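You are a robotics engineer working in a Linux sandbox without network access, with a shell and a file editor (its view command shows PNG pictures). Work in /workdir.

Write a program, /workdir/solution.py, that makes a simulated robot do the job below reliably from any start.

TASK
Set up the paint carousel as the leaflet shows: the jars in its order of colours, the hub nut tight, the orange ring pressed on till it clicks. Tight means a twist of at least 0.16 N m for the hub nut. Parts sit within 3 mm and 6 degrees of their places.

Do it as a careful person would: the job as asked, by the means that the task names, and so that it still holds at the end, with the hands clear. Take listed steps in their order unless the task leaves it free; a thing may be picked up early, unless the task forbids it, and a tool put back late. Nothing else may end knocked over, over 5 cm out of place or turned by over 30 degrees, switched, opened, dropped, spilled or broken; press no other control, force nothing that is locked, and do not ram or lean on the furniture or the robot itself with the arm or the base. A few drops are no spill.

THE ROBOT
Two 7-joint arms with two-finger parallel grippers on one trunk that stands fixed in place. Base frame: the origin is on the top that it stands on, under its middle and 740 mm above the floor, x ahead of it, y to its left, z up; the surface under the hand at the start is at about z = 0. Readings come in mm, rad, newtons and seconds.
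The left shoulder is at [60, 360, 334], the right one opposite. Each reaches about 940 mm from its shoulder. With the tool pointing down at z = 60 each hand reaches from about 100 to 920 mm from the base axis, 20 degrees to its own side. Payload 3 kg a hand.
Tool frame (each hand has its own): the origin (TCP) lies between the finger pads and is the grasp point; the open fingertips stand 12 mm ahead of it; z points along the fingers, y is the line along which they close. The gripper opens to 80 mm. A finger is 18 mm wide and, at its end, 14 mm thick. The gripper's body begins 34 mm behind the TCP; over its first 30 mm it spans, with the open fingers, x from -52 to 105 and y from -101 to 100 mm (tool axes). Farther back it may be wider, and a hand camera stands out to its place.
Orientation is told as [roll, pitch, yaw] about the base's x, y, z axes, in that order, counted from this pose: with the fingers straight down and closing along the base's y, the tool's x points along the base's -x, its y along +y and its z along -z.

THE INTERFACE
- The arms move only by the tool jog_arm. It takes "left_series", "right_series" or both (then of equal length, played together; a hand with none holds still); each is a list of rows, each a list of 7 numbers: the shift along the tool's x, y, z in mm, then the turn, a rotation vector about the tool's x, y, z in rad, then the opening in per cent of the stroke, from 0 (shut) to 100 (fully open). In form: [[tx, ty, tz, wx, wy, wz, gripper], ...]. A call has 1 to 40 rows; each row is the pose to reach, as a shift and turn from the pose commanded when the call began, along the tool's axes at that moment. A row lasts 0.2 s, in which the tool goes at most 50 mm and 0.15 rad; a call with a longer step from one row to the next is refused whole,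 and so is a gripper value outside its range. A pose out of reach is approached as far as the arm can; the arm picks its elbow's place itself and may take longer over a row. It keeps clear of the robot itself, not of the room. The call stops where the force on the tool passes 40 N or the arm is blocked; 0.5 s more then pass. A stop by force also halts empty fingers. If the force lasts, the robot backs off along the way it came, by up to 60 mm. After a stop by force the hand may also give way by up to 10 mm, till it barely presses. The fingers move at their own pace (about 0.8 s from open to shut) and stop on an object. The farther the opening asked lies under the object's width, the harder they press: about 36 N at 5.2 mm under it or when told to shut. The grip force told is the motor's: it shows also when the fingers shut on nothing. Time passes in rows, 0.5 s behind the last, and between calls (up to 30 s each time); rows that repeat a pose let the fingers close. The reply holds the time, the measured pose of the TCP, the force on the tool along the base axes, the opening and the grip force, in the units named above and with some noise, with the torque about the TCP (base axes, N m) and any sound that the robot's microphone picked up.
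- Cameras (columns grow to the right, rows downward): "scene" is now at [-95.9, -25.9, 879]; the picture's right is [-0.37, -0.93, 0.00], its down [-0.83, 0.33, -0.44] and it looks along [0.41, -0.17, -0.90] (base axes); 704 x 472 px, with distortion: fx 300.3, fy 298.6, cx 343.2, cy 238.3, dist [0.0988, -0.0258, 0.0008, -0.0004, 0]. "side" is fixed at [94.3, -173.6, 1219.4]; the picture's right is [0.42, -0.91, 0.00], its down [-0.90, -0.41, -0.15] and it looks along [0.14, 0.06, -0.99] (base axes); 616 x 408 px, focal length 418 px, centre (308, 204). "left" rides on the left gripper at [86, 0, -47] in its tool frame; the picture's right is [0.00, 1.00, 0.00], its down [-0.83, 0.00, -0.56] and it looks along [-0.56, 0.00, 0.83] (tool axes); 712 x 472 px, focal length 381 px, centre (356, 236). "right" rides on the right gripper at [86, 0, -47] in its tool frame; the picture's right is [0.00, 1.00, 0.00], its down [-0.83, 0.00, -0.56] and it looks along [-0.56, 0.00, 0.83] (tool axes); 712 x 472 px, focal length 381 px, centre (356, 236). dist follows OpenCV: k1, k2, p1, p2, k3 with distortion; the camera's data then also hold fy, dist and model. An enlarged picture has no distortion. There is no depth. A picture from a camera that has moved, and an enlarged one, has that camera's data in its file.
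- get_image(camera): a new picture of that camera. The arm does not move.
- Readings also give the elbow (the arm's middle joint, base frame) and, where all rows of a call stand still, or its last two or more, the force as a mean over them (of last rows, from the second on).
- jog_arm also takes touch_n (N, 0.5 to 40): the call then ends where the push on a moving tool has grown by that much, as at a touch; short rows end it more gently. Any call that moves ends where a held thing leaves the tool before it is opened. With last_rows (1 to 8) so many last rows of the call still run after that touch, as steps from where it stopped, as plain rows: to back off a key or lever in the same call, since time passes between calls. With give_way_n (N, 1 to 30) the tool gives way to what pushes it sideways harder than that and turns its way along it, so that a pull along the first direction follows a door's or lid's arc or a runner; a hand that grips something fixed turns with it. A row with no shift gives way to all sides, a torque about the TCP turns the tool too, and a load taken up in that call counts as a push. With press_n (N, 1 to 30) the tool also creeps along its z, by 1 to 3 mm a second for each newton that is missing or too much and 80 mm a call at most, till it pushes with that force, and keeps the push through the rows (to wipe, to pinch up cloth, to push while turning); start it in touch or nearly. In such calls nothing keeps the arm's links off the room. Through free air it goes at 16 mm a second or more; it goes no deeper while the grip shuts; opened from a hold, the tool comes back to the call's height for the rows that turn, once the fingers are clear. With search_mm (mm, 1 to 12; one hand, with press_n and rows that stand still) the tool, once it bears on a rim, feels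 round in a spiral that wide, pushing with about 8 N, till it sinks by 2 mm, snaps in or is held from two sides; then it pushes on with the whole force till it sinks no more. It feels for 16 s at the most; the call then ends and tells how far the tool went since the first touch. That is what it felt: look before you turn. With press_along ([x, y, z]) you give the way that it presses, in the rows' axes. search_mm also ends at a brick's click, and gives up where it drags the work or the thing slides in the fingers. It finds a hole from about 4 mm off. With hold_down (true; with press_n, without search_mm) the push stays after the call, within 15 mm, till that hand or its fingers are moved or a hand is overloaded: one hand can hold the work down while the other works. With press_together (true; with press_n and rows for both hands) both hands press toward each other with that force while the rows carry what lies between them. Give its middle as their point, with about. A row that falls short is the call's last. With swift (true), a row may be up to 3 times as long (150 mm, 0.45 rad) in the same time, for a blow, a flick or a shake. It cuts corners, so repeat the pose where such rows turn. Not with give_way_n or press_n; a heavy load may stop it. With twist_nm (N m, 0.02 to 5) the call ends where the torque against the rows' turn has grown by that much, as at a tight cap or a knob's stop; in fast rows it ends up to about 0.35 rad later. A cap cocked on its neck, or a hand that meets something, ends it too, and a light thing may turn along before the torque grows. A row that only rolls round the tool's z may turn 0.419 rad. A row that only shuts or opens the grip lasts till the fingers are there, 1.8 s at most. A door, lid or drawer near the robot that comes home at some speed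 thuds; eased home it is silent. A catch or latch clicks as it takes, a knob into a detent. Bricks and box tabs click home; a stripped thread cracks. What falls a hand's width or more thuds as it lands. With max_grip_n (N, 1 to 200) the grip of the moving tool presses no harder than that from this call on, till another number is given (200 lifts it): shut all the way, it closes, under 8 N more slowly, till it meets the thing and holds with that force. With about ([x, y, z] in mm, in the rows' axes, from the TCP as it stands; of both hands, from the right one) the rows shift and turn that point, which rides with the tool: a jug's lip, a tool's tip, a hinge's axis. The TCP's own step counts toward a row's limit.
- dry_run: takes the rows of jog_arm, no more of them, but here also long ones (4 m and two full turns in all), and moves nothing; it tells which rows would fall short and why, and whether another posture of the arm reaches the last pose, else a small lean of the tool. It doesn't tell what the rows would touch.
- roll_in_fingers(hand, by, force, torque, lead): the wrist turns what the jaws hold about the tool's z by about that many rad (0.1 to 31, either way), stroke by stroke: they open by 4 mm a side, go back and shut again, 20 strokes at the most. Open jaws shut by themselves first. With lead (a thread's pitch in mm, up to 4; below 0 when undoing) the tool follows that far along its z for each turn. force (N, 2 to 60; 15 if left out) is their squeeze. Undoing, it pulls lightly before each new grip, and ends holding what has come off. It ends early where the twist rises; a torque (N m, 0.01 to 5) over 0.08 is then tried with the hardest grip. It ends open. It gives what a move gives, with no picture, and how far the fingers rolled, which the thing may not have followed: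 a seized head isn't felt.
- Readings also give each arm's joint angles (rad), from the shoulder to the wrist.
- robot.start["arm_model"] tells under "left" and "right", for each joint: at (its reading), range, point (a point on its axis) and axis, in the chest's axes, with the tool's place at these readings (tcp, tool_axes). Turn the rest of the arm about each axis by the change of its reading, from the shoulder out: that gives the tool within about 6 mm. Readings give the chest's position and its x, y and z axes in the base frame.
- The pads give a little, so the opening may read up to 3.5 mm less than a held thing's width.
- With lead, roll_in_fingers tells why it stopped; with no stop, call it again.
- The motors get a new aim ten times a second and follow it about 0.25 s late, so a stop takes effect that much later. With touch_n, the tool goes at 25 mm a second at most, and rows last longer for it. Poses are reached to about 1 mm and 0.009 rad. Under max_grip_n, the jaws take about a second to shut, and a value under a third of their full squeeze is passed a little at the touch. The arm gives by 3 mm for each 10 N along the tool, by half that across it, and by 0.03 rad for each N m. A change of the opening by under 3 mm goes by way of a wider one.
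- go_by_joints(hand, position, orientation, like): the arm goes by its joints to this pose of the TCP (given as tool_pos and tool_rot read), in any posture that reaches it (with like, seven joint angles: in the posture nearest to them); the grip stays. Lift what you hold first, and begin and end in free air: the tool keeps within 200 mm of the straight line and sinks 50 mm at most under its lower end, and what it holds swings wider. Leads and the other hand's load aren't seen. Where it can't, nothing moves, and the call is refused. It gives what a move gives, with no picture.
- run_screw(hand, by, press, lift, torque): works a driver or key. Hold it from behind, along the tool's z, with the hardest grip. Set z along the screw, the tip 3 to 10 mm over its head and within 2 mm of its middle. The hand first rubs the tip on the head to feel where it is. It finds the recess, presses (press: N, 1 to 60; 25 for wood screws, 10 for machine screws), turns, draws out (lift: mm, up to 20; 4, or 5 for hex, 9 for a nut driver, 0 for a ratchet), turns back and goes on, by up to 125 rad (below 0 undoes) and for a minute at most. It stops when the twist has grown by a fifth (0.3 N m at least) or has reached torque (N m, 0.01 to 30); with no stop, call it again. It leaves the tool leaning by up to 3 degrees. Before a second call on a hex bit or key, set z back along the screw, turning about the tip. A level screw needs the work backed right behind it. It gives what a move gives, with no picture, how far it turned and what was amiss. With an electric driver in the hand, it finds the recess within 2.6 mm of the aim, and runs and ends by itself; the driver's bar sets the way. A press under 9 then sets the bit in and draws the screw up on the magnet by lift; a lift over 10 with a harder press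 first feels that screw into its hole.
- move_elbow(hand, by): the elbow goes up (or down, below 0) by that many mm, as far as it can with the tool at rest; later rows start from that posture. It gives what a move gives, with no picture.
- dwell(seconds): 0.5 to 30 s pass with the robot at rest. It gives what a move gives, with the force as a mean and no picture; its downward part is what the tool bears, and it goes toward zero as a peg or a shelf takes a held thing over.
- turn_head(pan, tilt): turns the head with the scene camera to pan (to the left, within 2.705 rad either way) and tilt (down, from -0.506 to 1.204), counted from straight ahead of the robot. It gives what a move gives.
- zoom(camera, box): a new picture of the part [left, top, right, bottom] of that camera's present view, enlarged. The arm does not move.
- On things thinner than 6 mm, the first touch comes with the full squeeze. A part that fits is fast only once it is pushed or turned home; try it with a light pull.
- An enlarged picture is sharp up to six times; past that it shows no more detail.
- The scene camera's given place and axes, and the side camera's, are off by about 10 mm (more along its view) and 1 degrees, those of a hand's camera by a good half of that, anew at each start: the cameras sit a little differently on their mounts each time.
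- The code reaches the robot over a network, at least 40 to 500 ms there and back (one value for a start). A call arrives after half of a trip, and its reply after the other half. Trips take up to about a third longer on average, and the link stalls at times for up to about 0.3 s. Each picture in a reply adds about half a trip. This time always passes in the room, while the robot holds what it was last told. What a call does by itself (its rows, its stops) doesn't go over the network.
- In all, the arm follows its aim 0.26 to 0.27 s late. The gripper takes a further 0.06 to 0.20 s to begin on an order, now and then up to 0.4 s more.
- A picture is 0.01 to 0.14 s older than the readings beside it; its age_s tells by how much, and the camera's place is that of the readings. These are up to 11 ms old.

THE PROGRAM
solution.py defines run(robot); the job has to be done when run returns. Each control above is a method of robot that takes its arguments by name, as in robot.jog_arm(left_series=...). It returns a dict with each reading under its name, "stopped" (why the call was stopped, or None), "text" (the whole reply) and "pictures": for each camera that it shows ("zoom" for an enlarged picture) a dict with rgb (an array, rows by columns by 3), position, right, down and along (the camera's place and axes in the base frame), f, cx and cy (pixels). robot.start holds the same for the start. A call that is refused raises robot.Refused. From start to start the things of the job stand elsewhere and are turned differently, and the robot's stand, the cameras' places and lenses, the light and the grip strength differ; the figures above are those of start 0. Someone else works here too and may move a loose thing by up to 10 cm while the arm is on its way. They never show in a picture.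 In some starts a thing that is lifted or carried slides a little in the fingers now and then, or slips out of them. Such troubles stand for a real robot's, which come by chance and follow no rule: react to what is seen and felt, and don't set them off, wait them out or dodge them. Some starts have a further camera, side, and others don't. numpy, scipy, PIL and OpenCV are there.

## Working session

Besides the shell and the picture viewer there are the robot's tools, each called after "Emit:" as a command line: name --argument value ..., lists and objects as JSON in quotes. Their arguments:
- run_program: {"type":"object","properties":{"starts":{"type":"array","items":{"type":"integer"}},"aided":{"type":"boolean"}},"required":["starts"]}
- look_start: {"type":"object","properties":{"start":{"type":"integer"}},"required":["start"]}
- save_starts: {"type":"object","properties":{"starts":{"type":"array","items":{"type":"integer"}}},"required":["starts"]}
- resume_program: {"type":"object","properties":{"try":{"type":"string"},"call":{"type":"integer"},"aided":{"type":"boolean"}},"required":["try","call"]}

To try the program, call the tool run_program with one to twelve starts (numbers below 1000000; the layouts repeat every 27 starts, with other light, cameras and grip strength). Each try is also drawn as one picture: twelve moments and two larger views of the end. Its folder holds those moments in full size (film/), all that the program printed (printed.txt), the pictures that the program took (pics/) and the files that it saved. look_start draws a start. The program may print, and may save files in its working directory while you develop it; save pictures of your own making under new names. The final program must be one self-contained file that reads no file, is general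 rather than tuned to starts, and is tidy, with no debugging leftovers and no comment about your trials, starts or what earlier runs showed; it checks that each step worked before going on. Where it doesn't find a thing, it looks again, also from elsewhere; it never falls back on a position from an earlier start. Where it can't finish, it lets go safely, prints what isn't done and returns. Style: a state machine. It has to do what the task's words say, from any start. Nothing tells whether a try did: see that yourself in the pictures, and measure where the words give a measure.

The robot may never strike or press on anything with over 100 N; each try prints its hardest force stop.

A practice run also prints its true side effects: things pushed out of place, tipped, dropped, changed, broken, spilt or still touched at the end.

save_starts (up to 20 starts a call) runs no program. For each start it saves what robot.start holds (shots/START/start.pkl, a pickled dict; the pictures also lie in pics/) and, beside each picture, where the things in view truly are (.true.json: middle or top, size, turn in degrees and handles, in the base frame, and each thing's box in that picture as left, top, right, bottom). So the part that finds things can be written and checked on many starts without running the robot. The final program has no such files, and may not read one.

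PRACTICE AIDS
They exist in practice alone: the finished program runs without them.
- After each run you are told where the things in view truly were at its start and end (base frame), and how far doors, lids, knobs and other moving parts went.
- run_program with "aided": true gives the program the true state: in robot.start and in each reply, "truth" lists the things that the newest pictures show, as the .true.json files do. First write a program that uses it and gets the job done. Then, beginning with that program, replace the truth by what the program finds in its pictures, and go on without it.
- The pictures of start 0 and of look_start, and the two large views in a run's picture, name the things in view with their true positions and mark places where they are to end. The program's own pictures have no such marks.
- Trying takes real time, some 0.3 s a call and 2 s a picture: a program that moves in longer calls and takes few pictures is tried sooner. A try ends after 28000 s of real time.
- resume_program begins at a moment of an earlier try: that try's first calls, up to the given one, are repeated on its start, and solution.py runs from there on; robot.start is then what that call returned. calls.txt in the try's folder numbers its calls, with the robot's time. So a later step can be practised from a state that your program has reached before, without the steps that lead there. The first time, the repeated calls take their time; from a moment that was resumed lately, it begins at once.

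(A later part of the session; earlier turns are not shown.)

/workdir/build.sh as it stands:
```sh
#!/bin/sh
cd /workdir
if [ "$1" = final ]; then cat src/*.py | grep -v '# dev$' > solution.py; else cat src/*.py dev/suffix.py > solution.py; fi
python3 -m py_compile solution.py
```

```bash
cd /workdir && sed -n 1,300p src/h_job.py
```

```text
# ---------------------------------------------------------------- the job

# Where the cameras look over the table from: side, the camera's place, the tool's pitch and yaw.
SURVEY = [("left", (400, 380, 480), 0.35, 0), ("left", (200, 170, 480), 0.6, 0),
          ("right", (200, -170, 480), 0.6, 0), ("right", (400, -250, 480), 0.35, 0)]
CORNERS = [("left", (330, 600, 420), 0.6, 0.9), ("left", (480, 200, 420), 0.5, -1.5),
           ("right", (480, -200, 420), 0.5, 1.5), ("right", (330, -600, 420), 0.6, -0.9)]
PATIENCE = 8  # troubles with one part before the job is given up
MOST_STEPS = 900


class GiveUp(Exception):
    """The job cannot be finished."""


class Job:
    """The state machine: each state is a method that returns the next one."""

    def __init__(self, robot):
        self.arms = [Arm(robot, side) for side in ("left", "right")]
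        self.arm, self.room, self.views = None, Room(), []
        self.name, self.grip, self.aside, self.move = None, None, False, None
        self.held, self.held_as_seen, self.goal = None, None, None
        self.fastened = set()  # parts that were felt to get tight or heard to click
        self.troubles, self.asides, self.hemmed_in, self.centrings = Counter(), Counter(), [], 0

    def run(self):
        state = self.wake
        for _ in range(MOST_STEPS):
            try:
                state = state()
            except Trouble as trouble:
                print(f"{self.name or 'setting out'}: {trouble}")
                self.troubles[self.name] += 1
                state = self.recover if self.troubles[self.name] <= PATIENCE else None
            except GiveUp as reason:
                print(reason)
                state = None
            if not state:
                break
        self.finish()

    # -- moving about and looking

    def use(self, arm):
        """Makes this the arm at work; the other one goes to its rest."""
        if self.arm not in (None, arm):
            self.park()
        self.arm = arm

    def park(self):
        arm = self.arm
        if offset(arm.pose, arm.rest)[0] < 20 or self.travel(arm.rest):
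            return
        for shift in (120 * UP, 120 * LEVEL[0], 120 * unit(arm.rest.p - arm.pose.p)):
            if self.travel(arm.pose.shifted(shift)) and self.travel(arm.rest):
                return
        raise Trouble(f"the {arm.side} arm has no way to its rest")

    def rise(self):
        """Takes the hand up to the travel height by the clearest way that the arm can go."""
        arm, bodies = self.arm, self.room.bodies(but=[self.name])
        if arm.pose.p[2] > TRAVEL_HEIGHT - 10:
            return
        back = -arm.pose.R[:, 2] if arm.pose.p[2] < HOVER else 0 * UP
        ways = [[hover, top] for top, hover, _ in ladders(arm, arm.pose, back)]
        for way in sorted(ways, key=lambda way: -clearance(way, hand_points(arm.aim), bodies, 8.0)):
            if arm.can_follow(way):
                return arm.go(way)

    def travel(self, pose):
        """Takes the empty hand to a pose at the travel height or over it, if there is a way.
        The arm itself keeps clear of the robot."""
        self.rise()
        arm, things = self.arm, self.room.things()
        points = hand_points(arm.aim)
        here, there = clearance([arm.pose], points, things), clearance([pose], points, things)
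        for stops in routes(arm, arm.pose, pose):
            path = arm.swing([arm.pose] + stops)
            if there > 5 and clearance([arm.pose] + path, points, things) >= min(here, there, 12) - 3:
                if all(arm.jump(stop) for stop in stops):
                    return True
                path = arm.swing([arm.pose] + stops)
                if arm.can_follow(path):
                    arm.go(path)
                    return True
        return False

    def look_from(self, pose):
        if not (self.arm.can_reach(pose) and self.travel(pose)):
            return []
        if self.arm.aim < Arm.STROKE:
            self.arm.open(Arm.STROKE)
        return [self.arm.look()]

    def look_round(self, stations):
        views = []
        for side, place, pitch, yaw in stations:
            self.use(next(arm for arm in self.arms if arm.side == side))
            views += self.look_from(camera_pose(np.array(place), 0, yaw, pitch))
        return views

    def look_at(self, point, distance, count, pitch=0.35, span=None):
        """Pictures of a point from different sides; with `span`, enlarged ones."""
        poses, views = [camera_pose(point, distance, yaw, pitch) for yaw in np.arange(12) * np.pi / 6], []
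        for arm in sorted(self.arms, key=lambda arm: reach_cost(arm, point) + (arm is not self.arm)):
            for _, pose in rated(arm, poses, hand_points(Arm.STROKE), self.room.bodies()):
                if len(views) < count and all(offset(pose, view.tool)[1] > 1.3 for view in views):
                    self.use(arm)
                    views += [arm.enlarge(view, point, span) if span else view for view in self.look_from(pose)]
        return views

    def close_views(self, point):
        return self.look_at(point, 255, 3, pitch=0.0, span=SHAPES[self.name].radius + 36)

    def ever_wider_looks(self, point):
        if point is not None:
            yield self.look_at(point, 330, 2)
            yield self.look_round(SURVEY)
        for station in CORNERS:
            yield self.look_round([station])
        if point is None:
            yield self.look_round(SURVEY)

    def near(self, point, but=()):
        return [body for body in self.room.bodies(but) if body.distance(point) < 200]

    def identify(self, views):
        """Brings the loose parts' poses up to date with what these views show."""
        room = self.room
        if "turntable" not in room.parts:
            pose = find_turntable(views, room.fixed())
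            room.parts.update({"turntable": pose} if pose else {})
        loose = [name for name in room.waiting()
                 if name != "turntable" and (name not in room.parts or room.parts[name].lean < UPRIGHT)]
        known = room.bodies(but=loose)
        names = [name for name in loose if name not in room.parts
                 or tone_at(views, room.parts[name].world(face_points(name)), known) is not None]
        if names:
            room.parts.update(named(sightings(views, names, known), names, room.parts))
        print("   parts", {n: p.p[:2].round().tolist() for n, p in room.parts.items() if n in names})  # dev

    def look_closely(self, spot):
        """The part's pose from enlarged pictures of that spot, whichever way up it is; or None."""
        views = self.close_views(spot)
        return examine(views, self.name, spot, self.near(spot, but=[self.name])) if views else None

    def spots_of_part(self, views):
        """Where these views show something like the part, the likeliest first."""
        room, name = self.room, self.name
        if name == "turntable":
            return
        if name in room.parts:
            yield room.body(name).middle
        others = ROBOT + room.cards + [room.body(other) for other in room.parts if other not in (name, "turntable")]
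        for spot in coloured_spots(views, name, others):
            print("   spot", spot)  # dev
            pose = examine(views, name, spot, self.near(spot, but=[name]))
            if pose:
                yield Body(SHAPES[name], pose).middle

    def recognise(self, views, name, pose):
        """The pose of a part that should be at `pose`, or None if the views don't show it there."""
        blockers = self.near(pose.p, but=[name])
        fit = fit_pose(views, SHAPES[name], pose, level_freedoms(name, pose), (6, 4, 2, 1.5), blockers)
        has_face = name != "turntable" and pose.lean < UPRIGHT
        tone = tone_at(views, fit.pose.world(face_points(name)), blockers) if has_face else None
        print("   recognise", name, fit.pose.p, fit.pose.p - pose.p, "%.3f q %.2f n %d" % (offset(fit.pose, pose)[1], *fit[1:]), tone, tone is not None and tone_gap(tone, name))  # dev
        return fit.pose if fit.quality > 0.35 and (tone is None or tone_gap(tone, name) < 5) else None

    def is_in_place(self, views, name):
        place = self.room.place_of(name)
        seen = self.recognise(views, name, place)
        return bool(seen) and offset(seen, place)[0] < (3.5 if name in JARS else 2.8)

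    def has_got_into_place(self, views):
        middle = Body(SHAPES[self.name], self.room.place_of(self.name)).middle
        return self.is_in_place(views, self.name) and self.is_in_place(self.close_views(middle), self.name)

    def is_on_its_place(self):
        """Whether the part stands in its place or just over it, mounted or not."""
        pose, place = self.room.parts[self.name], self.room.place_of(self.name)
        return norm((pose.p - place.p)[:2]) < 5 and abs(pose.p[2] - place.p[2]) < 14 and pose.lean < 2 * UPRIGHT

    def check_carousel(self, views, blockers=()):
        """Measures how the mounted turntable is turned; it has some play on its shaft."""
        room = self.room
        blockers = [*blockers, *(room.body(name) for name in room.mounted & {"nut"})]
        fit = fit_pose(views, room.carousel(), room.parts["turntable"], SLIDE_AND_SPIN, (8, 5, 3, 2, 1.5), blockers)
        print("   carousel %.2f deg q %.2f n %d" % (np.degrees(wrap(fit.pose.yaw - self.room.place_of("turntable").yaw)), *fit[1:]))  # dev
        place = room.place_of("turntable")
        if fit.quality < 0.25 or offset(fit.pose, place)[0] > 3:
            raise Trouble("the turntable is not seen in its place")
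        room.turn_carousel(Pose((fit.pose.p + place.p) / 2, fit.pose.R))

    def slide_in_fingers(self, view):
        """How the part has moved in the tool's frame since it was last seen there; None if it has not."""
        shape, before = SHAPES[self.name], view.tool * self.held_as_seen
        freedoms = (0, 2, 4, 5) if self.name == "turntable" else (0, 2, 4)
        stayed = fit_pose([view], shape, before, (2,), (1,), about=view.tool)
        moved = max((fit_pose([view], shape, before.shifted(-drop * UP), freedoms, (5, 3, 2, 1, 1), about=view.tool)
                     for drop in (0, 7)), key=lambda fit: fit.quality)
        print("   slid", view.tool.local(moved.pose.p) - self.held_as_seen.p, "%.3f q %.2f %.2f" % (offset(moved.pose, before)[1], stayed.quality, moved.quality))  # dev
        if max(stayed.quality, moved.quality) < 0.25 or not self.is_holding():
            raise Trouble("it is not seen between the fingers")
        if moved.quality > stayed.quality + 0.2:
            return view.tool.inverse() * moved.pose * self.held_as_seen.inverse()
        return None

    def is_holding(self):
        return self.held is not None and self.arm.aim == 0 and -4.5 < self.arm.opening - self.grip.width < 3

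    def is_over_goal(self):
        return self.goal is not None and norm((self.arm.pose.p - self.put().p)[:2]) < 20

    def is_stuck(self):
        """Tries to draw the held part up from its goal."""
        return self.is_over_goal() and self.arm.follow([self.put().shifted(HOVER * UP)], touch_n=12)

    def put(self):
        return self.goal * self.held.inverse()

    # -- states: getting to know the table

    def wake(self):
        for arm in self.arms:
            arm.go([arm.pose.at_height(arm.rest.p[2])])
        for arm in sorted(self.arms, key=lambda arm: -arm.sign * arm.pose.p[1]):
            self.use(arm)
        return self.survey

    def survey(self):
        self.views = self.look_round(SURVEY)
        self.room.base = find_base(self.views) or find_base(self.views + self.look_round(CORNERS))
        if not self.room.base:
            raise Trouble("the carousel's base is not seen")
        self.room.cards = find_cards(self.views, self.room.fixed())
        return self.calibrate

    def calibrate(self):
        """Learns how each camera sits on its hand, and where exactly the base is."""
        fits = []
        for arm in sorted(self.arms, key=lambda arm: arm is not self.arm):
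            self.use(arm)
            radius, azimuth = arm.polar(self.room.base * Pose([0, -55, 0]))[:2]
            views = [view for view in self.views if view.lens is arm.lens]
            for wrist, z in ((1.4, 220), (-0.2, 185), (-1.8, 220)):
                views += self.look_from(arm.from_polar([max(radius, 350), azimuth, z, 0, 0.25, arm.sign * wrist]))
            fits.append(fit_mount(views, arm.lens, self.room.base, ROBOT))
            print("  ", arm.side, len(views), fits[-1].pose.p, fits[-1].pose.yaw, fits[-1][1:], arm.lens.mount.p, 1000 * rotvec_of(arm.lens.mount.R))  # dev
        a, b = (fit.pose for fit in fits)
        if min(fit.quality for fit in fits) < 0.4 or offset(a, b)[0] > 3:
            raise Trouble("the two cameras disagree about the base")
        self.room.base = Pose((a.p + b.p) / 2, spun(a.yaw + wrap(b.yaw - a.yaw) / 2))
        return self.locate

    def locate(self):
        self.room.cards = []
        self.room.cards = find_cards(self.views, self.room.fixed())
        self.identify(self.views)
        return self.choose

    def search(self):
        """Looks for a part that is not where it was thought to be: near by, then everywhere."""
        room, name = self.room, self.name
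        last = room.body(name).middle if name in room.parts else None
        room.parts.pop(name, None)
        for views in filter(None, self.ever_wider_looks(last)):
            if name == room.waiting()[0] and self.has_got_into_place(views):
                room.parts[name] = room.place_of(name)
                if name in self.fastened or name not in FASTENERS:
                    room.mounted.add(name)
                return self.choose
            self.identify(views)
            pose = next(filter(None, map(self.look_closely, self.spots_of_part(views))), room.parts.get(name))
            if pose:
                room.parts[name] = pose
                return self.choose
        raise GiveUp(f"{name}: it is not to be seen anywhere")

    # -- states: moving one part

    def choose(self):
        """The next step of the leaflet; what the turntable would cover is set aside before that one."""
        room = self.room
        waiting = room.waiting()
        if not waiting:
            return self.inspect
        unseen = [name for name in waiting if name not in room.parts]
        if unseen:
            self.name = unseen[0]
            return self.search
        covered = (name for name in waiting[1:] if waiting[0] == "turntable" and room.will_be_covered(name, self.arms))
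        self.name = next(covered, waiting[0])
        self.aside, self.hemmed_in = False, []
        is_ready = room.parts[self.name].lean < UPRIGHT or self.is_on_its_place()
        return self.plan if self.name == waiting[0] and is_ready else self.set_aside

    def planner(self, arm):
```

```bash
cd /workdir && sed -n 301,570p src/h_job.py; cat dev/suffix.py
```

```text
        spots = self.room.free_spots(self.name, arm, self.arms, self.views) if self.aside else None
        return Planner(arm, self.room, self.name, spots)

    def plan(self):
        """Finds an arm and a grasp. A part that cannot go straight to its place is set aside first."""
        pose, planners = self.room.parts[self.name], [self.planner(arm) for arm in self.arms]
        self.grip = grip_of(self.name, pose)
        for tilt in TILTS[::-1] if pose.lean > 1 else TILTS if self.aside else TILTS[:1]:
            offers = [(planner, picks) for planner in planners if (picks := planner.picks(tilt))]
            print("   offers", tilt, "aside" * self.aside, [(p.arm.side, len(k), round(k[0][0], 1)) for p, k in offers])  # dev
            for planner, picks in sorted(offers, key=lambda offer: offer[1][0][0] + (offer[0].arm is not self.arm)):
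                self.use(planner.arm)
                self.move = planner.search(picks, self.travel)
                if self.move:
                    return self.approach
        if self.name in self.room.mounted:
            raise GiveUp(f"{self.name}: no arm can turn it to the middle of its play")
        return self.make_room if self.aside or self.room.is_crowded(self.name) else self.set_aside

    def set_aside(self):
        self.aside = True
        self.asides[self.name] += 1
        if self.asides[self.name] > PATIENCE:
            raise GiveUp(f"{self.name}: no arm can take it to its place")
        return self.plan

    def make_room(self):
        """Turns to the neighbour that keeps the hand from the part, or from its place."""
        room = self.room
        self.hemmed_in.append(self.name)
        crowded = room.parts[self.name] if self.aside else room.place_of(self.name)
        neighbour = room.nearest_loose(crowded.p, but=self.hemmed_in)
        if not neighbour:
            raise GiveUp(f"{self.hemmed_in[0]}: no arm can get at it")
        self.name = neighbour
        return self.set_aside

    def approach(self):
        """Comes down to over the part and looks whether it is still there."""
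        _, hover, _ = self.move.ladder
        self.arm.aim = self.grip.wide
        self.arm.go([hover])
        believed = self.room.parts[self.name]
        seen = self.recognise([self.arm.look()], self.name, believed)
        if not seen:
            raise Trouble("it is no longer where it was")
        self.room.parts[self.name] = seen
        if offset(seen, believed)[0] > 6:
            return self.plan
        self.move.ladder[2] = seen * believed.inverse() * self.move.ladder[2]
        return self.grasp

    def grasp(self):
        arm, pick, self.goal = self.arm, self.move.ladder[2], None
        if arm.lower(pick, -pick.R[:, 2]) > 2.5:
            raise Trouble("the fingers met something on their way down")
        arm.shut(self.grip.force)
        self.held = held_in(arm.pose, self.room.parts[self.name])
        if not self.is_holding():
            raise Trouble("the fingers did not close on it")
        if not self.aside and self.is_on_its_place():
            self.goal, self.held_as_seen = Pose(self.move.goal.p, spun((arm.pose * self.held).yaw)), None
            return self.centre if self.name in self.room.mounted else self.mounting()
        view = arm.look()
        fit = fit_pose([view], SHAPES[self.name], view.tool * self.held, (2,), (3, 2, 1), about=view.tool)
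        print("   held", self.held.p, "seen", view.tool.local(fit.pose.p), fit[1:])  # dev
        if fit.quality < 0.25:
            raise Trouble("it is not seen between the fingers")
        self.held_as_seen, self.goal = view.tool.inverse() * fit.pose, self.move.goal
        return self.carry

    def carry(self):
        top, hover, _ = self.move.ladder
        self.arm.go([hover], step=20.0)
        self.arm.go([top] + self.move.route, step=30.0)
        return self.align

    def align(self):
        """Over the goal: looks how the part lies in the fingers and, for a jar, where its socket is."""
        view = self.arm.look()
        slide = self.slide_in_fingers(view)
        if slide:
            self.held, self.held_as_seen = slide * self.held, slide * self.held_as_seen
        if self.aside:
            return self.set_down
        if self.name in JARS:
            self.check_carousel([view], [Body(JAR, view.tool * self.held)])
            self.goal = Pose(self.room.place_of(self.name).p, self.goal.R)
        return self.mounting()

    def mounting(self):
        return {"nut": self.thread, "ring": self.snap_on}.get(self.name, self.seat)

    def set_down(self):
        if self.arm.lower(self.put().shifted(-1.5 * UP)) > 8:
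            self.room.shunned.append(self.goal.at_height(0).p)
            raise Trouble("it met something on its way down to the table")
        return self.release

    def seat(self):
        """Lowers the part into its place; if it binds, pushes, and then feels round for the way in."""
        arm, put = self.arm, self.put()
        arm.lower(put)
        for force, options in ((8, {}), (10, {"search_mm": 5})):
            if arm.pose.p[2] - put.p[2] > 1.5 and self.name not in DROPS:
                arm.press(force, **options)
        print("   seat", arm.pose.p - put.p)  # dev
        if arm.pose.p[2] - put.p[2] > 3.5:
            raise Trouble("it does not go into its place")
        return self.release

    def regrip(self, force):
        """Lets go of the nut, turns the wrist back and takes hold again."""
        arm = self.arm
        arm.open(self.grip.loose)
        arm.twist(min(arm.free_turn - 5.0, 0), step=0.4)
        arm.go([Pose([*self.goal.p[:2], arm.pose.p[2]], tool_axes(0, 0, tool_angles(arm.pose.R)[2]))])
        arm.shut(force)
        if not self.is_holding():
            raise Trouble("the fingers did not close on it")

    def thread(self):
        """Sets the nut on the stud and runs it down until it bears."""
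        arm = self.arm
        if arm.lower(self.put().shifted(4 * UP)) > 6:
            arm.press(8, search_mm=3)
        if arm.pose.p[2] - self.put().p[2] > 11:
            raise Trouble("it does not meet the stud as it should")
        arm.twist(min(1.5, arm.free_turn - 0.2), step=0.15, press_n=3)
        for _ in range(12):
            if arm.twist(min(4.6, arm.free_turn - 0.2), THREAD_PITCH, twist_nm=0.1):
                return self.tighten
            self.regrip(self.grip.force)
        raise Trouble("it does not come to bear")

    def tighten(self):
        arm = self.arm
        arm.shut(200)
        for _ in range(30):
            if arm.free_turn < 0.3:
                self.regrip(200)
            arm.twist(0.06)
            if arm.read("moment")[2] >= TIGHT:
                self.fastened.add("nut")
                return self.release
        raise Trouble("it does not get tight")

    def snap_on(self):
        """Presses the ring onto the cup until it clicks; from on top if the grip is not enough."""
        arm, put = self.arm, self.put()
        arm.sounds.clear()
        if arm.lower(put) > 6:
            raise Trouble("it does not sit on the cup's rim")
        for force in (15, 20):
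            if not arm.sounds:
                arm.press(force)
        if not arm.sounds:
            arm.open(self.grip.loose)
            arm.go([put.shifted(25 * UP)])
            arm.open(34)
            arm.lower(put.shifted(8 * UP))
            arm.press(30)
            arm.go([put.shifted(25 * UP)])
        if not arm.sounds:
            raise Trouble("it does not click")
        self.fastened.add("ring")
        return self.release

    def release(self):
        arm, room = self.arm, self.room
        was_upright = room.parts[self.name].lean < UPRIGHT
        arm.open(self.grip.loose)
        room.parts[self.name], self.held = self.goal if self.aside else room.place_of(self.name), None
        arm.go([arm.pose.shifted(HOVER * UP)], step=15.0)
        if self.aside:
            return self.verify_aside if was_upright else self.search
        return self.verify

    def verify_aside(self):
        seen = self.recognise([self.arm.look()], self.name, self.room.parts[self.name])
        if not seen:
            raise Trouble("it is not seen where it was set down")
        self.room.parts[self.name] = seen
        return self.choose

    def verify(self):
        room, name, views = self.room, self.name, [self.arm.look()]
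        if name in (*JARS, "turntable"):
            self.check_carousel(views, [room.body(name)] if name in JARS else [])
        if name != "turntable":
            room.parts[name] = room.place_of(name)
            if not self.is_in_place(views, name):
                raise Trouble("it is not seen in its place")
        if name in FASTENERS and name not in self.fastened:
            raise Trouble("it is in its place, but not fast")
        room.mounted.add(name)
        return self.choose

    # -- states: after a trouble, and at the end

    def recover(self):
        arm, room = self.arm, self.room
        if not room.parts:
            return self.survey
        if self.is_holding():
            if self.name in room.mounted or self.is_stuck():
                return self.release
            again = self.is_over_goal() and not self.aside and self.troubles[self.name] % 2
            return self.align if again and self.held_as_seen else self.put_back
        if self.held and self.name not in room.mounted:  # it fell somewhere on the last stretch
            way = (room.parts[self.name].p - arm.pose.p) * [1, 1, 0]
            room.parts[self.name] = Pose(arm.pose.at_height(0).p + way * min(0.5, 80 / (norm(way) + 1)))
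        self.held = None
        arm.open(max(arm.aim, self.grip.wide) if self.grip else Arm.STROKE)
        return self.choose if self.name in room.mounted else self.search

    def put_back(self):
        """Takes the part in the hand to a free spot, to be picked up anew."""
        self.rise()
        self.aside = True
        planner = self.planner(self.arm)
        found = planner.route_for([], self.held, planner.puts(self.arm.pose, self.held))
        if not found:
            raise Trouble("there is no way to set it down")
        route, self.goal = found
        self.arm.go(route, step=30.0)
        return self.set_down

    def inspect(self):
        """Looks over the finished carousel."""
        room = self.room
        views = self.look_at(room.base.world([0, -60, 80]), 270, 2)
        self.check_carousel(views)
        for name in ("nut", *JARS, "sponge", "ring"):
            if not self.is_in_place(views, name):
                self.name = name
                room.mounted.discard(name)
                raise Trouble("it is no longer seen in its place")
        if offset(room.parts["turntable"], room.place_of("turntable"))[1] > 0.02 and self.centrings < 4:
            self.name, self.aside = "turntable", False
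            self.centrings += 1
            return self.plan
        return None

    def centre(self):
        """Turns the mounted turntable to the middle of its play."""
        self.goal = self.room.place_of("turntable")
        self.arm.twist(wrap(self.room.parts["turntable"].yaw - self.goal.yaw), step=0.03)
        return self.release

    def finish(self):
        """Puts down what is still in the hand, takes the hands clear and tells how the job stands."""
        with contextlib.suppress(Trouble):
            if self.is_holding() and not self.is_stuck():
                self.put_back()
                self.set_down()
        with contextlib.suppress(Trouble):
            if self.is_holding():
                self.arm.follow([self.arm.pose.at_height(self.grip.height)], touch_n=4)
                self.arm.open(self.grip.loose)
        with contextlib.suppress(Trouble):
            self.park()
        waiting = self.room.waiting()
        print("Not done: " + ", ".join(waiting) if waiting else "All parts are in their places.")


def run(robot):
    Job(robot).run()


# ---- dev only
import pickle as _pk, time as _tm, builtins as _bi, traceback as _tb
np.set_printoptions(precision=2,suppress=True,linewidth=200,legacy='1.25')
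_LOG=open('log.txt','w'); _T0=_tm.time(); _N=[0]; _JOB=[None]
def print(*a): _bi.print(*a,file=_LOG,flush=True)
class _Spy:
    def __init__(s,r): s.r=r; s.start=r.start; s.Refused=r.Refused; s.last=r.start; s.n=0; s.dry=0
    def __getattr__(s,name):
        def call(**k):
            if _tm.time()-_T0>2700: raise RuntimeError('WATCHDOG')
            try: r=getattr(s.r,name)(**k)
            except s.r.Refused as e: print('    REFUSED',name,str(e)[:200]); raise
            s.n+=1
            if name=='dry_run':
                s.dry+=1
                if 'fall short' in r['text']: print('    dry',len(list(k.values())[0]),r['text'][r['text'].index('fall short'):][:230].replace('\n',' '))
            elif name in('get_image','zoom'):
                pic=list(r['pictures'].values())[0]; _N[0]+=1
                e=dict(hand=k['camera'],pic=pic,truth=r.get('truth'),read={a:b for a,b in s.last.items() if a not in('pictures','text','truth','arm_model')},tag=_JOB[0].tag if _JOB[0] else '',name=getattr(_JOB[0],'name',None))
                ok,e['png']=cv2.imencode('.png',pic['rgb']); e['pic']={a:b for a,b in pic.items() if a!='rgb'}
                with open('views.pkl','ab') as f: _pk.dump(e,f)
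                n=e['name']; TN={'thrust bearing':'bearing','rinse cup':'cup','brush scrubber':'scrubber','hub nut':'nut','blotting block':'sponge','splash ring':'ring'}
                t=[t for t in e['truth'] or [] if TN.get(t['name'],t['name'].split()[0])==n]; h=k['camera']
                print('    pic',_N[0]-1,h,*[('TRUE',x['centre'],x['yaw'],x['tilt'],'in tool',Pose(s.last[h+'_tool_pos'],tool_axes(*s.last[h+'_tool_rot'])).local(x['centre']).round(1).tolist()) for x in t])
            else:
                s.last=r; h=k.get('hand') or ('left' if 'left_series' in k else 'right')
                x=[l for l in r['text'].split('\n') if l.startswith(('heard','stopped')) or 'out of reach' in l]
                print('   ',s.n,r['clock'],name[:3],h[0],len(k.get(h+'_series',[])),{a:b for a,b in k.items() if 'series' not in a and a not in('like','position','orientation','hand')} or '',r[h+'_tool_pos'],r[h+'_tool_rot'],'F',r[h+'_contact_force'],'Mz',r[h+'_moment'][2],'o',r[h+'_opening'],'q3',r[h+'_joint angles'][2],*[l[:130] for l in x])
            return r
        return call
def _wrap(name):
    f=getattr(Job,name)
    def g(self,*a,**k):
        if _tm.time()-_T0>2700: raise RuntimeError('WATCHDOG')
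        self.tag=name; print(name.upper(),getattr(self,'name',''),'real %.0f'%(_tm.time()-_T0))
        try: return f(self,*a,**k)
        except Trouble as e: print('  TROUBLE',e); raise
    g.__name__=name; setattr(Job,name,g)
for _n in 'wake survey calibrate locate choose plan make_room approach grasp carry align put_back seat set_down thread tighten snap_on release verify verify_aside search recover inspect centre finish'.split():
    if hasattr(Job,_n): _wrap(_n)
def run(robot):
    spy=_Spy(robot); j=_JOB[0]=Job(spy); j.tag=''
    try: j.run()
    except Exception: print(_tb.format_exc()); _bi.print('CRASH',_tb.format_exc()[-300:])
    finally: _pk.dump({h:(a.lens.mount.p,a.lens.mount.R,a.lens.table) for h,a in zip(('left','right'),j.arms)}|{'base':j.room.base and (j.room.base.p,j.room.base.R)},open('state.pkl','wb'))
    _bi.print('left:',j.room.waiting(),dict(j.troubles)); print('END calls',spy.n,'dry',spy.dry,'real %.0f'%(_tm.time()-_T0))
```

```bash
cd /workdir && ./build.sh && cut -c1-230 runs/029_start27/log.txt | sed -n '/^CHOOSE/,$p' | head -120
```

```text
CHOOSE None None
PLAN blue real 88
   offers 0.0 aside []
   offers 0.3 aside []
   offers -0.15 aside []
   offers 0.6 aside []
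   offers -0.3 aside [('left', 18, 7.6), ('right', 18, 8.6)]
    39 88.1 go_ l 0  [366.3, 56.5, 184.7] [0.003, -0.304, -1.829] F [-0.3, -0.5, -0.1] Mz 0.01 o 79.9 q3 -0.475
APPROACH blue real 99
    42 90.6 jog l 4  [364.3, 58.4, 93.1] [-0.007, -0.293, -1.833] F [-0.1, -0.7, -0.9] Mz -0.01 o 60.0 q3 -0.417
    pic 10 left ('TRUE', [361.0, 38.0, 21.0], -153.0, 0, 'in tool', [1.1, 2.6, 74.9])
   recognise blue [361.11  36.98   0.  ] [-0.84 -1.93  0.  ] 0.000 q 0.60 n 101 [-0.81 -0.55  0.88] 0.63342786
GRASP blue real 101
    44 93.8 jog l 5 {'touch_n': 4} [365.7, 45.0, 62.9] [0.002, -0.302, -1.835] F [-0.2, 0.8, 0.7] Mz -0.03 o 60.0 q3 -0.34
    45 95.6 jog l 5 {'touch_n': 4} [362.1, 41.0, 46.4] [0.002, -0.302, -1.835] F [0.1, 0.7, -0.5] Mz -0.02 o 60.0 q3 -0.302
    46 98.1 jog l 8 {'touch_n': 4} [361.1, 35.7, 33.9] [0.002, -0.302, -1.835] F [0.6, -0.5, 0.0] Mz 0.03 o 60.0 q3 -0.276
    47 100.6 jog l 2 {'max_grip_n': 20} [361.1, 35.6, 33.9] [0.002, -0.302, -1.835] F [0.9, -0.6, 0.0] Mz 0.01 o 35.0 q3 -0.276
    pic 11 left ('TRUE', [362.0, 38.0, 21.0], -152.0, 0, 'in tool', [6.3, 0.2, 11.6])
   held [11.36 -0.   31.97] seen [11.36  0.   33.56] (0.6142857142857143, 70)
CARRY blue real 107
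    49 103.1 jog l 5  [366.2, 56.5, 93.9] [0.002, -0.302, -1.836] F [0.2, -0.7, -0.6] Mz 0.0 o 35.0 q3 -0.379
    50 109.4 jog l 27  [492.0, 401.1, 89.8] [0.012, 1.049, 0.018] F [-0.8, 0.7, 0.0] Mz -0.02 o 35.0 q3 -0.593
ALIGN blue real 112
    pic 12 left ('TRUE', [479.0, 401.0, 89.0], -78.0, 77, 'in tool', [5.8, -0.0, 11.7])
   slid [-1.57 -0.   -4.04] 0.175 q 0.55 0.79
SET_DOWN blue real 114
    52 113.0 jog l 6 {'touch_n': 4} [487.7, 400.1, 47.4] [-0.009, 1.222, -0.005] F [0.2, -0.6, -0.6] Mz -0.02 o 35.0 q3 -0.539
    53 114.8 jog l 5 {'touch_n': 4} [489.9, 400.5, 33.8] [0.0, 1.227, -0.007] F [-0.3, 0.6, 1.1] Mz -0.06 o 35.0 q3 -0.525 stopped in row 5 (left hand): the force on the tool changed by as much as was asked; the commanded pose now
  TROUBLE it met something on its way down to the table
blue: it met something on its way down to the table
RECOVER blue real 117
    54 117.9 jog l 3 {'touch_n': 12} [487.9, 399.3, 80.3] [0.0, 1.229, 0.003] F [0.5, -0.1, -1.2] Mz -0.03 o 35.0 q3 -0.548
PUT_BACK blue real 119
    56 120.2 jog l 5  [488.3, 399.0, 184.5] [0.002, 1.229, 0.003] F [-0.2, 0.5, -0.7] Mz 0.01 o 35.0 q3 -0.613
  TROUBLE there is no way to set it down
blue: there is no way to set it down
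RECOVER blue real 121
    57 125.5 jog l 4 {'touch_n': 12} [490.1, 400.4, 82.1] [-0.007, 1.222, -0.005] F [-0.5, -0.4, -0.1] Mz 0.04 o 35.0 q3 -0.555
PUT_BACK blue real 125
    59 127.7 jog l 5  [489.2, 399.7, 183.9] [-0.007, 1.222, -0.005] F [0.1, 0.3, -0.5] Mz -0.01 o 35.0 q3 -0.623
  TROUBLE there is no way to set it down
blue: there is no way to set it down
RECOVER blue real 127
    60 133.1 jog l 4 {'touch_n': 12} [489.7, 400.5, 82.5] [-0.008, 1.222, -0.014] F [-0.1, -0.4, -0.6] Mz 0.01 o 35.0 q3 -0.543
PUT_BACK blue real 130
    62 135.3 jog l 5  [489.9, 401.5, 185.9] [-0.007, 1.223, -0.012] F [0.1, -0.7, 0.7] Mz -0.02 o 35.0 q3 -0.616
  TROUBLE there is no way to set it down
blue: there is no way to set it down
RECOVER blue real 132
    63 140.7 jog l 4 {'touch_n': 12} [488.7, 399.9, 81.7] [-0.007, 1.222, -0.005] F [-1.1, -0.9, 0.0] Mz -0.03 o 35.0 q3 -0.557
PUT_BACK blue real 136
    65 143.1 jog l 5  [490.2, 400.6, 184.0] [-0.007, 1.223, -0.003] F [-0.3, 0.4, -0.9] Mz 0.02 o 35.0 q3 -0.62
  TROUBLE there is no way to set it down
blue: there is no way to set it down
RECOVER blue real 138
    66 148.5 jog l 4 {'touch_n': 12} [490.0, 399.0, 80.5] [-0.01, 1.223, -0.014] F [0.1, -0.2, -0.5] Mz -0.03 o 35.0 q3 -0.56
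PUT_BACK blue real 141
    68 150.8 jog l 5  [487.1, 400.3, 185.1] [-0.01, 1.223, -0.014] F [0.1, -0.1, -0.9] Mz -0.04 o 35.0 q3 -0.604
  TROUBLE there is no way to set it down
blue: there is no way to set it down
RECOVER blue real 143
    69 156.2 jog l 4 {'touch_n': 12} [490.5, 398.9, 82.1] [-0.011, 1.223, -0.005] F [1.1, -0.4, -0.4] Mz 0.01 o 35.0 q3 -0.543
PUT_BACK blue real 147
    71 158.5 jog l 5  [491.0, 399.1, 185.4] [-0.009, 1.225, -0.005] F [0.3, -0.3, -0.6] Mz 0.02 o 35.0 q3 -0.609
  TROUBLE there is no way to set it down
blue: there is no way to set it down
RECOVER blue real 150
    72 163.9 jog l 4 {'touch_n': 12} [487.0, 398.7, 81.0] [-0.011, 1.224, -0.005] F [-0.3, 0.4, -0.7] Mz 0.01 o 35.0 q3 -0.553
PUT_BACK blue real 153
    74 166.2 jog l 5  [488.8, 401.3, 185.0] [-0.002, 1.225, -0.006] F [-0.1, 0.3, -0.2] Mz 0.0 o 35.0 q3 -0.623
  TROUBLE there is no way to set it down
blue: there is no way to set it down
RECOVER blue real 155
    75 171.5 jog l 4 {'touch_n': 12} [487.9, 397.8, 80.4] [-0.002, 1.223, -0.003] F [-0.6, -0.5, -0.3] Mz -0.05 o 35.0 q3 -0.559
PUT_BACK blue real 160
    77 173.8 jog l 5  [488.5, 399.3, 185.6] [-0.002, 1.225, 0.004] F [1.1, -0.2, -0.7] Mz 0.02 o 35.0 q3 -0.628
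  TROUBLE there is no way to set it down
blue: there is no way to set it down
FINISH blue real 162
    78 179.2 jog l 4 {'touch_n': 12} [489.8, 400.3, 79.6] [-0.004, 1.225, -0.007] F [0.0, -0.2, -0.8] Mz 0.01 o 35.0 q3 -0.543
PUT_BACK blue real 166
    80 181.5 jog l 5  [489.3, 397.4, 186.7] [-0.002, 1.222, -0.005] F [0.6, 0.2, -0.3] Mz 0.0 o 35.0 q3 -0.609
  TROUBLE there is no way to set it down
    81 188.8 jog l 5 {'touch_n': 4} [490.3, 398.2, 34.7] [-0.001, 1.22, -0.007] F [0.1, -1.2, 0.8] Mz -0.01 o 35.0 q3 -0.527
    82 190.1 jog l 1  [490.3, 398.1, 34.8] [-0.003, 1.22, -0.007] F [-0.6, 0.1, -0.2] Mz 0.01 o 47.6 q3 -0.527
    84 192.0 jog l 7  [528.3, 397.8, 49.9] [-0.002, 1.222, -0.005] F [0.5, 0.3, -0.2] Mz 0.03 o 47.6 q3 -0.511 stopped in row 3 (left hand): the force on the tool passed its limit at 40 N (the readings are from after the stop); th
Not done: bearing, turntable, nut, red, orange, yellow, green, teal, blue, purple, pink, brown, black, grey, white, sponge, cup, scrubber, ring
END calls 84 dry 25 real 175
```

```bash
cd /workdir && cut -c1-200 runs/029_start28/log.txt | sed -n '/^CHOOSE/,$p' | grep -v -E '^    [0-9]+ [0-9.]+ (jog|go_)|dry|offers.*\[\]$' | head -150
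```

```text
CHOOSE None None
PLAN white real 88
   offers -0.3 aside [('left', 10, 9.2), ('right', 10, 9.3)]
APPROACH white real 100
    pic 10 left ('TRUE', [264.0, 20.0, 21.0], -155.0, 0, 'in tool', [3.5, 0.1, 74.2])
   recognise white [263.15  19.71   0.  ] [-0.05  0.09  0.  ] 0.000 q 0.68 n 101 [ 0.27 -0.11  0.22] 0.13060954
GRASP white real 102
    pic 11 left ('TRUE', [264.0, 19.0, 21.0], -155.0, 0, 'in tool', [3.7, 0.1, 13.0])
   held [10.13 -0.   32.98] seen [10.13  0.   32.86] (0.5663716814159292, 113)
CARRY white real 107
ALIGN white real 113
    pic 12 left ('TRUE', [439.0, 421.0, 84.0], -13.0, 78, 'in tool', [4.1, -0.5, 12.9])
   slid [-0.93  0.    0.85] 0.034 q 0.53 0.61
SET_DOWN white real 115
RELEASE white real 120
SEARCH white real 122
    pic 13 left ('TRUE', [441.0, 420.0, 18.0], -27.0, 88, 'in tool', [-101.1, 0.3, 231.0])
    pic 14 left ('TRUE', [441.0, 420.0, 18.0], -27.0, 88, 'in tool', [-100.2, 0.0, 231.5])
   parts {'bearing': [430.0, 76.0], 'red': [334.0, 183.0], 'green': [441.0, 153.0], 'purple': [449.0, 253.0], 'brown': [511.0, 247.0], 'scrubber': [272.0, 272.0], 'ring': [528.0, 334.0]}
   spot [435.11 411.39  12.  ]
   examine [(1.57, 0.0, 2.66, 0.26), (3.14, 0.0, 0.05, 0.31), (1.57, 0.0, -2.09, 0.5), (1.57, 0.0, 1.05, 0.5), (1.57, 0.0, -0.45, 0.28)]
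   best [440.94 419.47  17.7 ] [-0.49 -0.87  0.  ] q 0.50 share 0.98
    pic 15 left ('TRUE', [441.0, 420.0, 18.0], -27.0, 88, 'in tool', [-56.6, 0.3, 163.5])
    pic 16 left ('TRUE', [441.0, 420.0, 18.0], -27.0, 88, 'in tool', [-56.6, 0.3, 163.5])
    pic 17 left ('TRUE', [441.0, 420.0, 18.0], -27.0, 88, 'in tool', [-56.3, -0.1, 163.3])
    pic 18 left ('TRUE', [441.0, 420.0, 18.0], -27.0, 88, 'in tool', [-56.3, -0.1, 163.3])
    pic 19 left ('TRUE', [441.0, 420.0, 18.0], -27.0, 88, 'in tool', [-57.9, 1.5, 163.8])
    pic 20 left ('TRUE', [441.0, 420.0, 18.0], -27.0, 88, 'in tool', [-57.9, 1.5, 163.8])
   examine [(1.57, 0.0, 1.04, 0.38), (1.57, 0.0, -2.06, 0.41), (3.14, 0.0, -0.16, 0.2), (1.57, 0.0, 0.89, 0.4), (1.57, 0.0, 2.7, 0.17)]
   best [440.82 420.21  17.7 ] [-0.47 -0.88  0.  ] q 0.41 share 0.97
CHOOSE white 1.57
PLAN white real 153
CHOOSE white 1.57
PLAN white real 154
   offers -0.48 aside [('left', 1, 9.2), ('right', 1, 9.4)]
APPROACH white real 159
    pic 21 left ('TRUE', [441.0, 420.0, 18.0], -27.0, 88, 'in tool', [-12.4, 0.5, 67.3])
   recognise white [452.11 441.6   17.7 ] [1.49 2.82 0.  ] 0.022 q 0.51 n 94 None False
GRASP white real 162
    pic 22 left ('TRUE', [442.0, 420.0, 17.0], -26.0, 88, 'in tool', [-9.8, -0.5, 5.5])
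   held [-31.22   0.    15.96] seen [-31.22   0.    15.24] (0.5555555555555556, 27)
CARRY white real 168
ALIGN white real 174
    pic 23 left ('TRUE', [402.0, 361.0, 86.0], -123.0, 177, 'in tool', [-9.4, -0.7, 4.9])
   slid [-0.72 -0.    3.29] 0.006 q 0.52 0.92
SET_DOWN white real 175
RELEASE white real 181
SEARCH white real 183
    pic 24 left ('TRUE', [407.0, 358.0, 21.0], -123.0, 180, 'in tool', [-107.2, 1.4, 223.0])
    pic 25 left ('TRUE', [407.0, 358.0, 21.0], -123.0, 180, 'in tool', [-100.9, -7.4, 225.6])
   parts {'bearing': [430.0, 76.0], 'red': [334.0, 183.0], 'orange': [357.0, 92.0], 'green': [442.0, 153.0], 'teal': [249.0, 118.0], 'blue': [391.0, 3.0], 'purple': [449.0, 253.0], 'brown': [512.0, 24
    pic 26 left ('TRUE', [407.0, 358.0, 21.0], -123.0, 180, 'in tool', [-56.6, 1.4, 163.6])
    pic 27 left ('TRUE', [407.0, 358.0, 21.0], -123.0, 180, 'in tool', [-56.6, 1.4, 163.6])
    pic 28 left ('TRUE', [407.0, 358.0, 21.0], -123.0, 180, 'in tool', [-56.8, -0.8, 164.1])
    pic 29 left ('TRUE', [407.0, 358.0, 21.0], -123.0, 180, 'in tool', [-56.8, -0.8, 164.1])
    pic 30 left ('TRUE', [407.0, 358.0, 21.0], -123.0, 180, 'in tool', [-58.1, 0.4, 163.8])
    pic 31 left ('TRUE', [407.0, 358.0, 21.0], -123.0, 180, 'in tool', [-58.1, 0.4, 163.8])
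   examine [(3.14, 0.0, 0.03, 0.53), (0.0, 0.0, 0.0, 0.33), (1.57, 0.0, -1.88, 0.2), (1.57, 0.0, 3.13, 0.28), (1.57, 0.0, 1.25, 0.22)]
   best [406.52 358.55  21.  ] [ 0.  0. -1.] q 0.53 share 0.97
CHOOSE white 3.14
PLAN white real 215
   offers 1.1 aside [('left', 11, 8.4), ('right', 4, 11.9)]
APPROACH white real 220
    pic 32 left ('TRUE', [407.0, 358.0, 21.0], -123.0, 180, 'in tool', [-10.7, -0.0, 64.3])
   recognise white [407.15 357.92  42.  ] [ 0.63 -0.63  0.  ] 0.000 q 0.70 n 122 None False
GRASP white real 222
    pic 33 left ('TRUE', [407.0, 357.0, 21.0], -122.0, 180, 'in tool', [-11.7, -0.4, 6.3])
   held [ 6.74  0.   -3.74] seen [ 6.74  0.   -1.79] (0.6486486486486487, 37)
CARRY white real 228
ALIGN white real 235
    pic 34 left ('TRUE', [522.0, 20.0, 79.0], -179.0, 90, 'in tool', [-11.6, 0.4, 6.5])
   slid [-1.17 -0.    0.4 ] 0.047 q 0.58 0.85
SET_DOWN white real 236
RELEASE white real 242
SEARCH white real 244
    pic 35 left ('TRUE', [520.0, 21.0, 17.0], -177.0, 88, 'in tool', [-98.2, -0.5, 226.5])
    pic 36 left ('TRUE', [520.0, 21.0, 17.0], -177.0, 88, 'in tool', [-100.0, 0.4, 225.7])
   parts {'bearing': [431.0, 75.0], 'nut': [525.0, -155.0], 'red': [334.0, 183.0], 'orange': [357.0, 92.0], 'yellow': [550.0, -75.0], 'green': [442.0, 153.0], 'blue': [391.0, 4.0], 'purple': [450.0, 2
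    pic 37 left ('TRUE', [520.0, 21.0, 17.0], -177.0, 88, 'in tool', [-66.6, 3.0, 168.0])
    pic 38 left ('TRUE', [520.0, 21.0, 17.0], -177.0, 88, 'in tool', [-66.6, 3.0, 168.0])
    pic 39 left ('TRUE', [520.0, 21.0, 17.0], -177.0, 88, 'in tool', [-61.3, -8.6, 167.5])
    pic 40 left ('TRUE', [520.0, 21.0, 17.0], -177.0, 88, 'in tool', [-61.3, -8.6, 167.5])
    pic 41 left ('TRUE', [520.0, 21.0, 17.0], -177.0, 88, 'in tool', [-53.9, 9.4, 168.0])
    pic 42 left ('TRUE', [520.0, 21.0, 17.0], -177.0, 88, 'in tool', [-53.9, 9.4, 168.0])
   examine [(3.14, 0.0, -0.5, 0.25), (1.57, 0.0, 1.61, 0.44), (1.57, 0.0, -1.58, 0.39), (1.57, 0.0, 0.0, 0.18), (0.0, 0.0, 0.0, 0.2)]
   best [520.76  20.24  17.7 ] [-0.04  1.    0.  ] q 0.44 share 0.97
CHOOSE white 1.57
PLAN white real 276
   offers -0.48 aside [('left', 1, 8.4), ('right', 1, 12.3)]
APPROACH white real 284
    pic 43 left ('TRUE', [520.0, 21.0, 17.0], -177.0, 88, 'in tool', [-12.4, -1.4, 68.4])
   recognise white [521.47  -2.29  17.7 ] [-0.05 -1.55  0.  ] 0.001 q 0.58 n 95 None False
GRASP white real 286
    pic 44 left ('TRUE', [520.0, 21.0, 17.0], -176.0, 88, 'in tool', [-8.3, 0.1, 5.2])
   held [-29.38   0.    15.33] seen [-29.38   0.    14.04] (0.7037037037037037, 27)
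CARRY white real 292
ALIGN white real 302
    pic 45 left ('TRUE', [400.0, 361.0, 86.0], -123.0, 178, 'in tool', [-8.8, 0.0, 5.3])
   slid [-0.94  0.    6.81] 0.077 q 0.41 0.85
SET_DOWN white real 303
RELEASE white real 309
SEARCH white real 311
    pic 46 left
    pic 47 left
   parts {'bearing': [431.0, 75.0], 'red': [334.0, 183.0], 'orange': [357.0, 92.0], 'green': [442.0, 154.0], 'teal': [249.0, 119.0], 'blue': [391.0, 4.0], 'purple': [449.0, 253.0], 'brown': [511.0, 24
    pic 48 left
    pic 49 left
    pic 50 left
    pic 51 left
    pic 52 left
    pic 53 left
   examine [(3.14, 0.0, 0.0, 0.54), (0.0, 0.0, 0.0, 0.36), (1.57, 0.0, -3.07, 0.3), (1.57, 0.0, 1.55, 0.28), (1.57, 0.0, -1.58, 0.29)]
   best [407.33 363.45  21.  ] [ 0.  0. -1.] q 0.54 share 0.96
CHOOSE white 3.14
PLAN white real 344
   offers 1.1 aside [('left', 12, 8.4), ('right', 4, 11.6)]
APPROACH white real 350
    pic 54 left
   recognise white [407.66 362.78  42.  ] [ 0.32 -0.66  0.  ] 0.000 q 0.70 n 122 None False
GRASP white real 352
    pic 55 left ('TRUE', [408.0, 362.0, 21.0], -123.0, 180, 'in tool', [-10.8, 0.0, 6.5])
   held [ 7.84  0.   -3.12] seen [ 7.84  0.   -1.7 ] (0.46153846153846156, 39)
CARRY white real 358
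ALIGN white real 366
    pic 56 left ('TRUE', [522.0, 21.0, 80.0], 180.0, 90, 'in tool', [-10.7, 0.4, 6.8])
   slid [-2.41  0.    1.57] 0.010 q 0.62 0.73
SET_DOWN white real 367
RELEASE white real 375
SEARCH white real 377
    pic 57 left ('TRUE', [520.0, 21.0, 17.0], -177.0, 88, 'in tool', [-98.1, 0.6, 227.0])
    pic 58 left ('TRUE', [520.0, 21.0, 17.0], -177.0, 88, 'in tool', [-100.4, 0.6, 225.7])
   parts {'bearing': [431.0, 75.0], 'nut': [525.0, -155.0], 'orange': [357.0, 92.0], 'yellow': [550.0, -75.0], 'green': [442.0, 154.0], 'blue': [391.0, 4.0], 'purple': [449.0, 253.0], 'brown': [512.0,
   spot [519.21  12.6   12.  ]
   examine [(3.14, 0.0, -0.28, 0.38), (1.57, 0.0, -1.58, 0.48), (0.0, 0.0, 0.0, 0.31), (1.57, 0.0, 3.08, 0.28), (1.57, 0.0, -0.01, 0.27)]
   best [519.43   5.18  17.7 ] [-0.01 -1.    0.  ] q 0.48 share 0.68
    pic 59 left ('TRUE', [520.0, 21.0, 17.0], -177.0, 88, 'in tool', [-42.2, 1.0, 165.0])
    pic 60 left ('TRUE', [520.0, 21.0, 17.0], -177.0, 88, 'in tool', [-42.2, 1.0, 165.0])
    pic 61 left ('TRUE', [520.0, 21.0, 17.0], -177.0, 88, 'in tool', [-57.1, 15.4, 165.2])
    pic 62 left ('TRUE', [520.0, 21.0, 17.0], -177.0, 88, 'in tool', [-57.1, 15.4, 165.2])
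    pic 63 left ('TRUE', [520.0, 21.0, 17.0], -177.0, 88, 'in tool', [-56.7, -15.2, 164.5])
    pic 64 left ('TRUE', [520.0, 21.0, 17.0], -177.0, 88, 'in tool', [-56.7, -15.2, 164.5])
   examine [(1.57, 0.0, -1.56, 0.35), (1.57, 0.0, 1.59, 0.46), (1.57, 0.0, 0.05, 0.3), (3.14, 0.0, -0.0, 0.24), (1.57, 0.0, 3.13, 0.22)]
   best [519.82  20.44  17.7 ] [-0.02  1.    0.  ] q 0.46 share 0.97
CHOOSE white 1.57
PLAN ring real 407
   offers -0.15 aside [('left', 18, 7.8), ('right', 18, 12.4)]
APPROACH ring real 413
    pic 65 left
   recognise ring [527.79 334.62   0.  ] [-0.37  1.03  0.  ] 0.000 q 0.78 n 127 [-0.48  0.53 -0.73] 1.0907496
GRASP ring real 415
```

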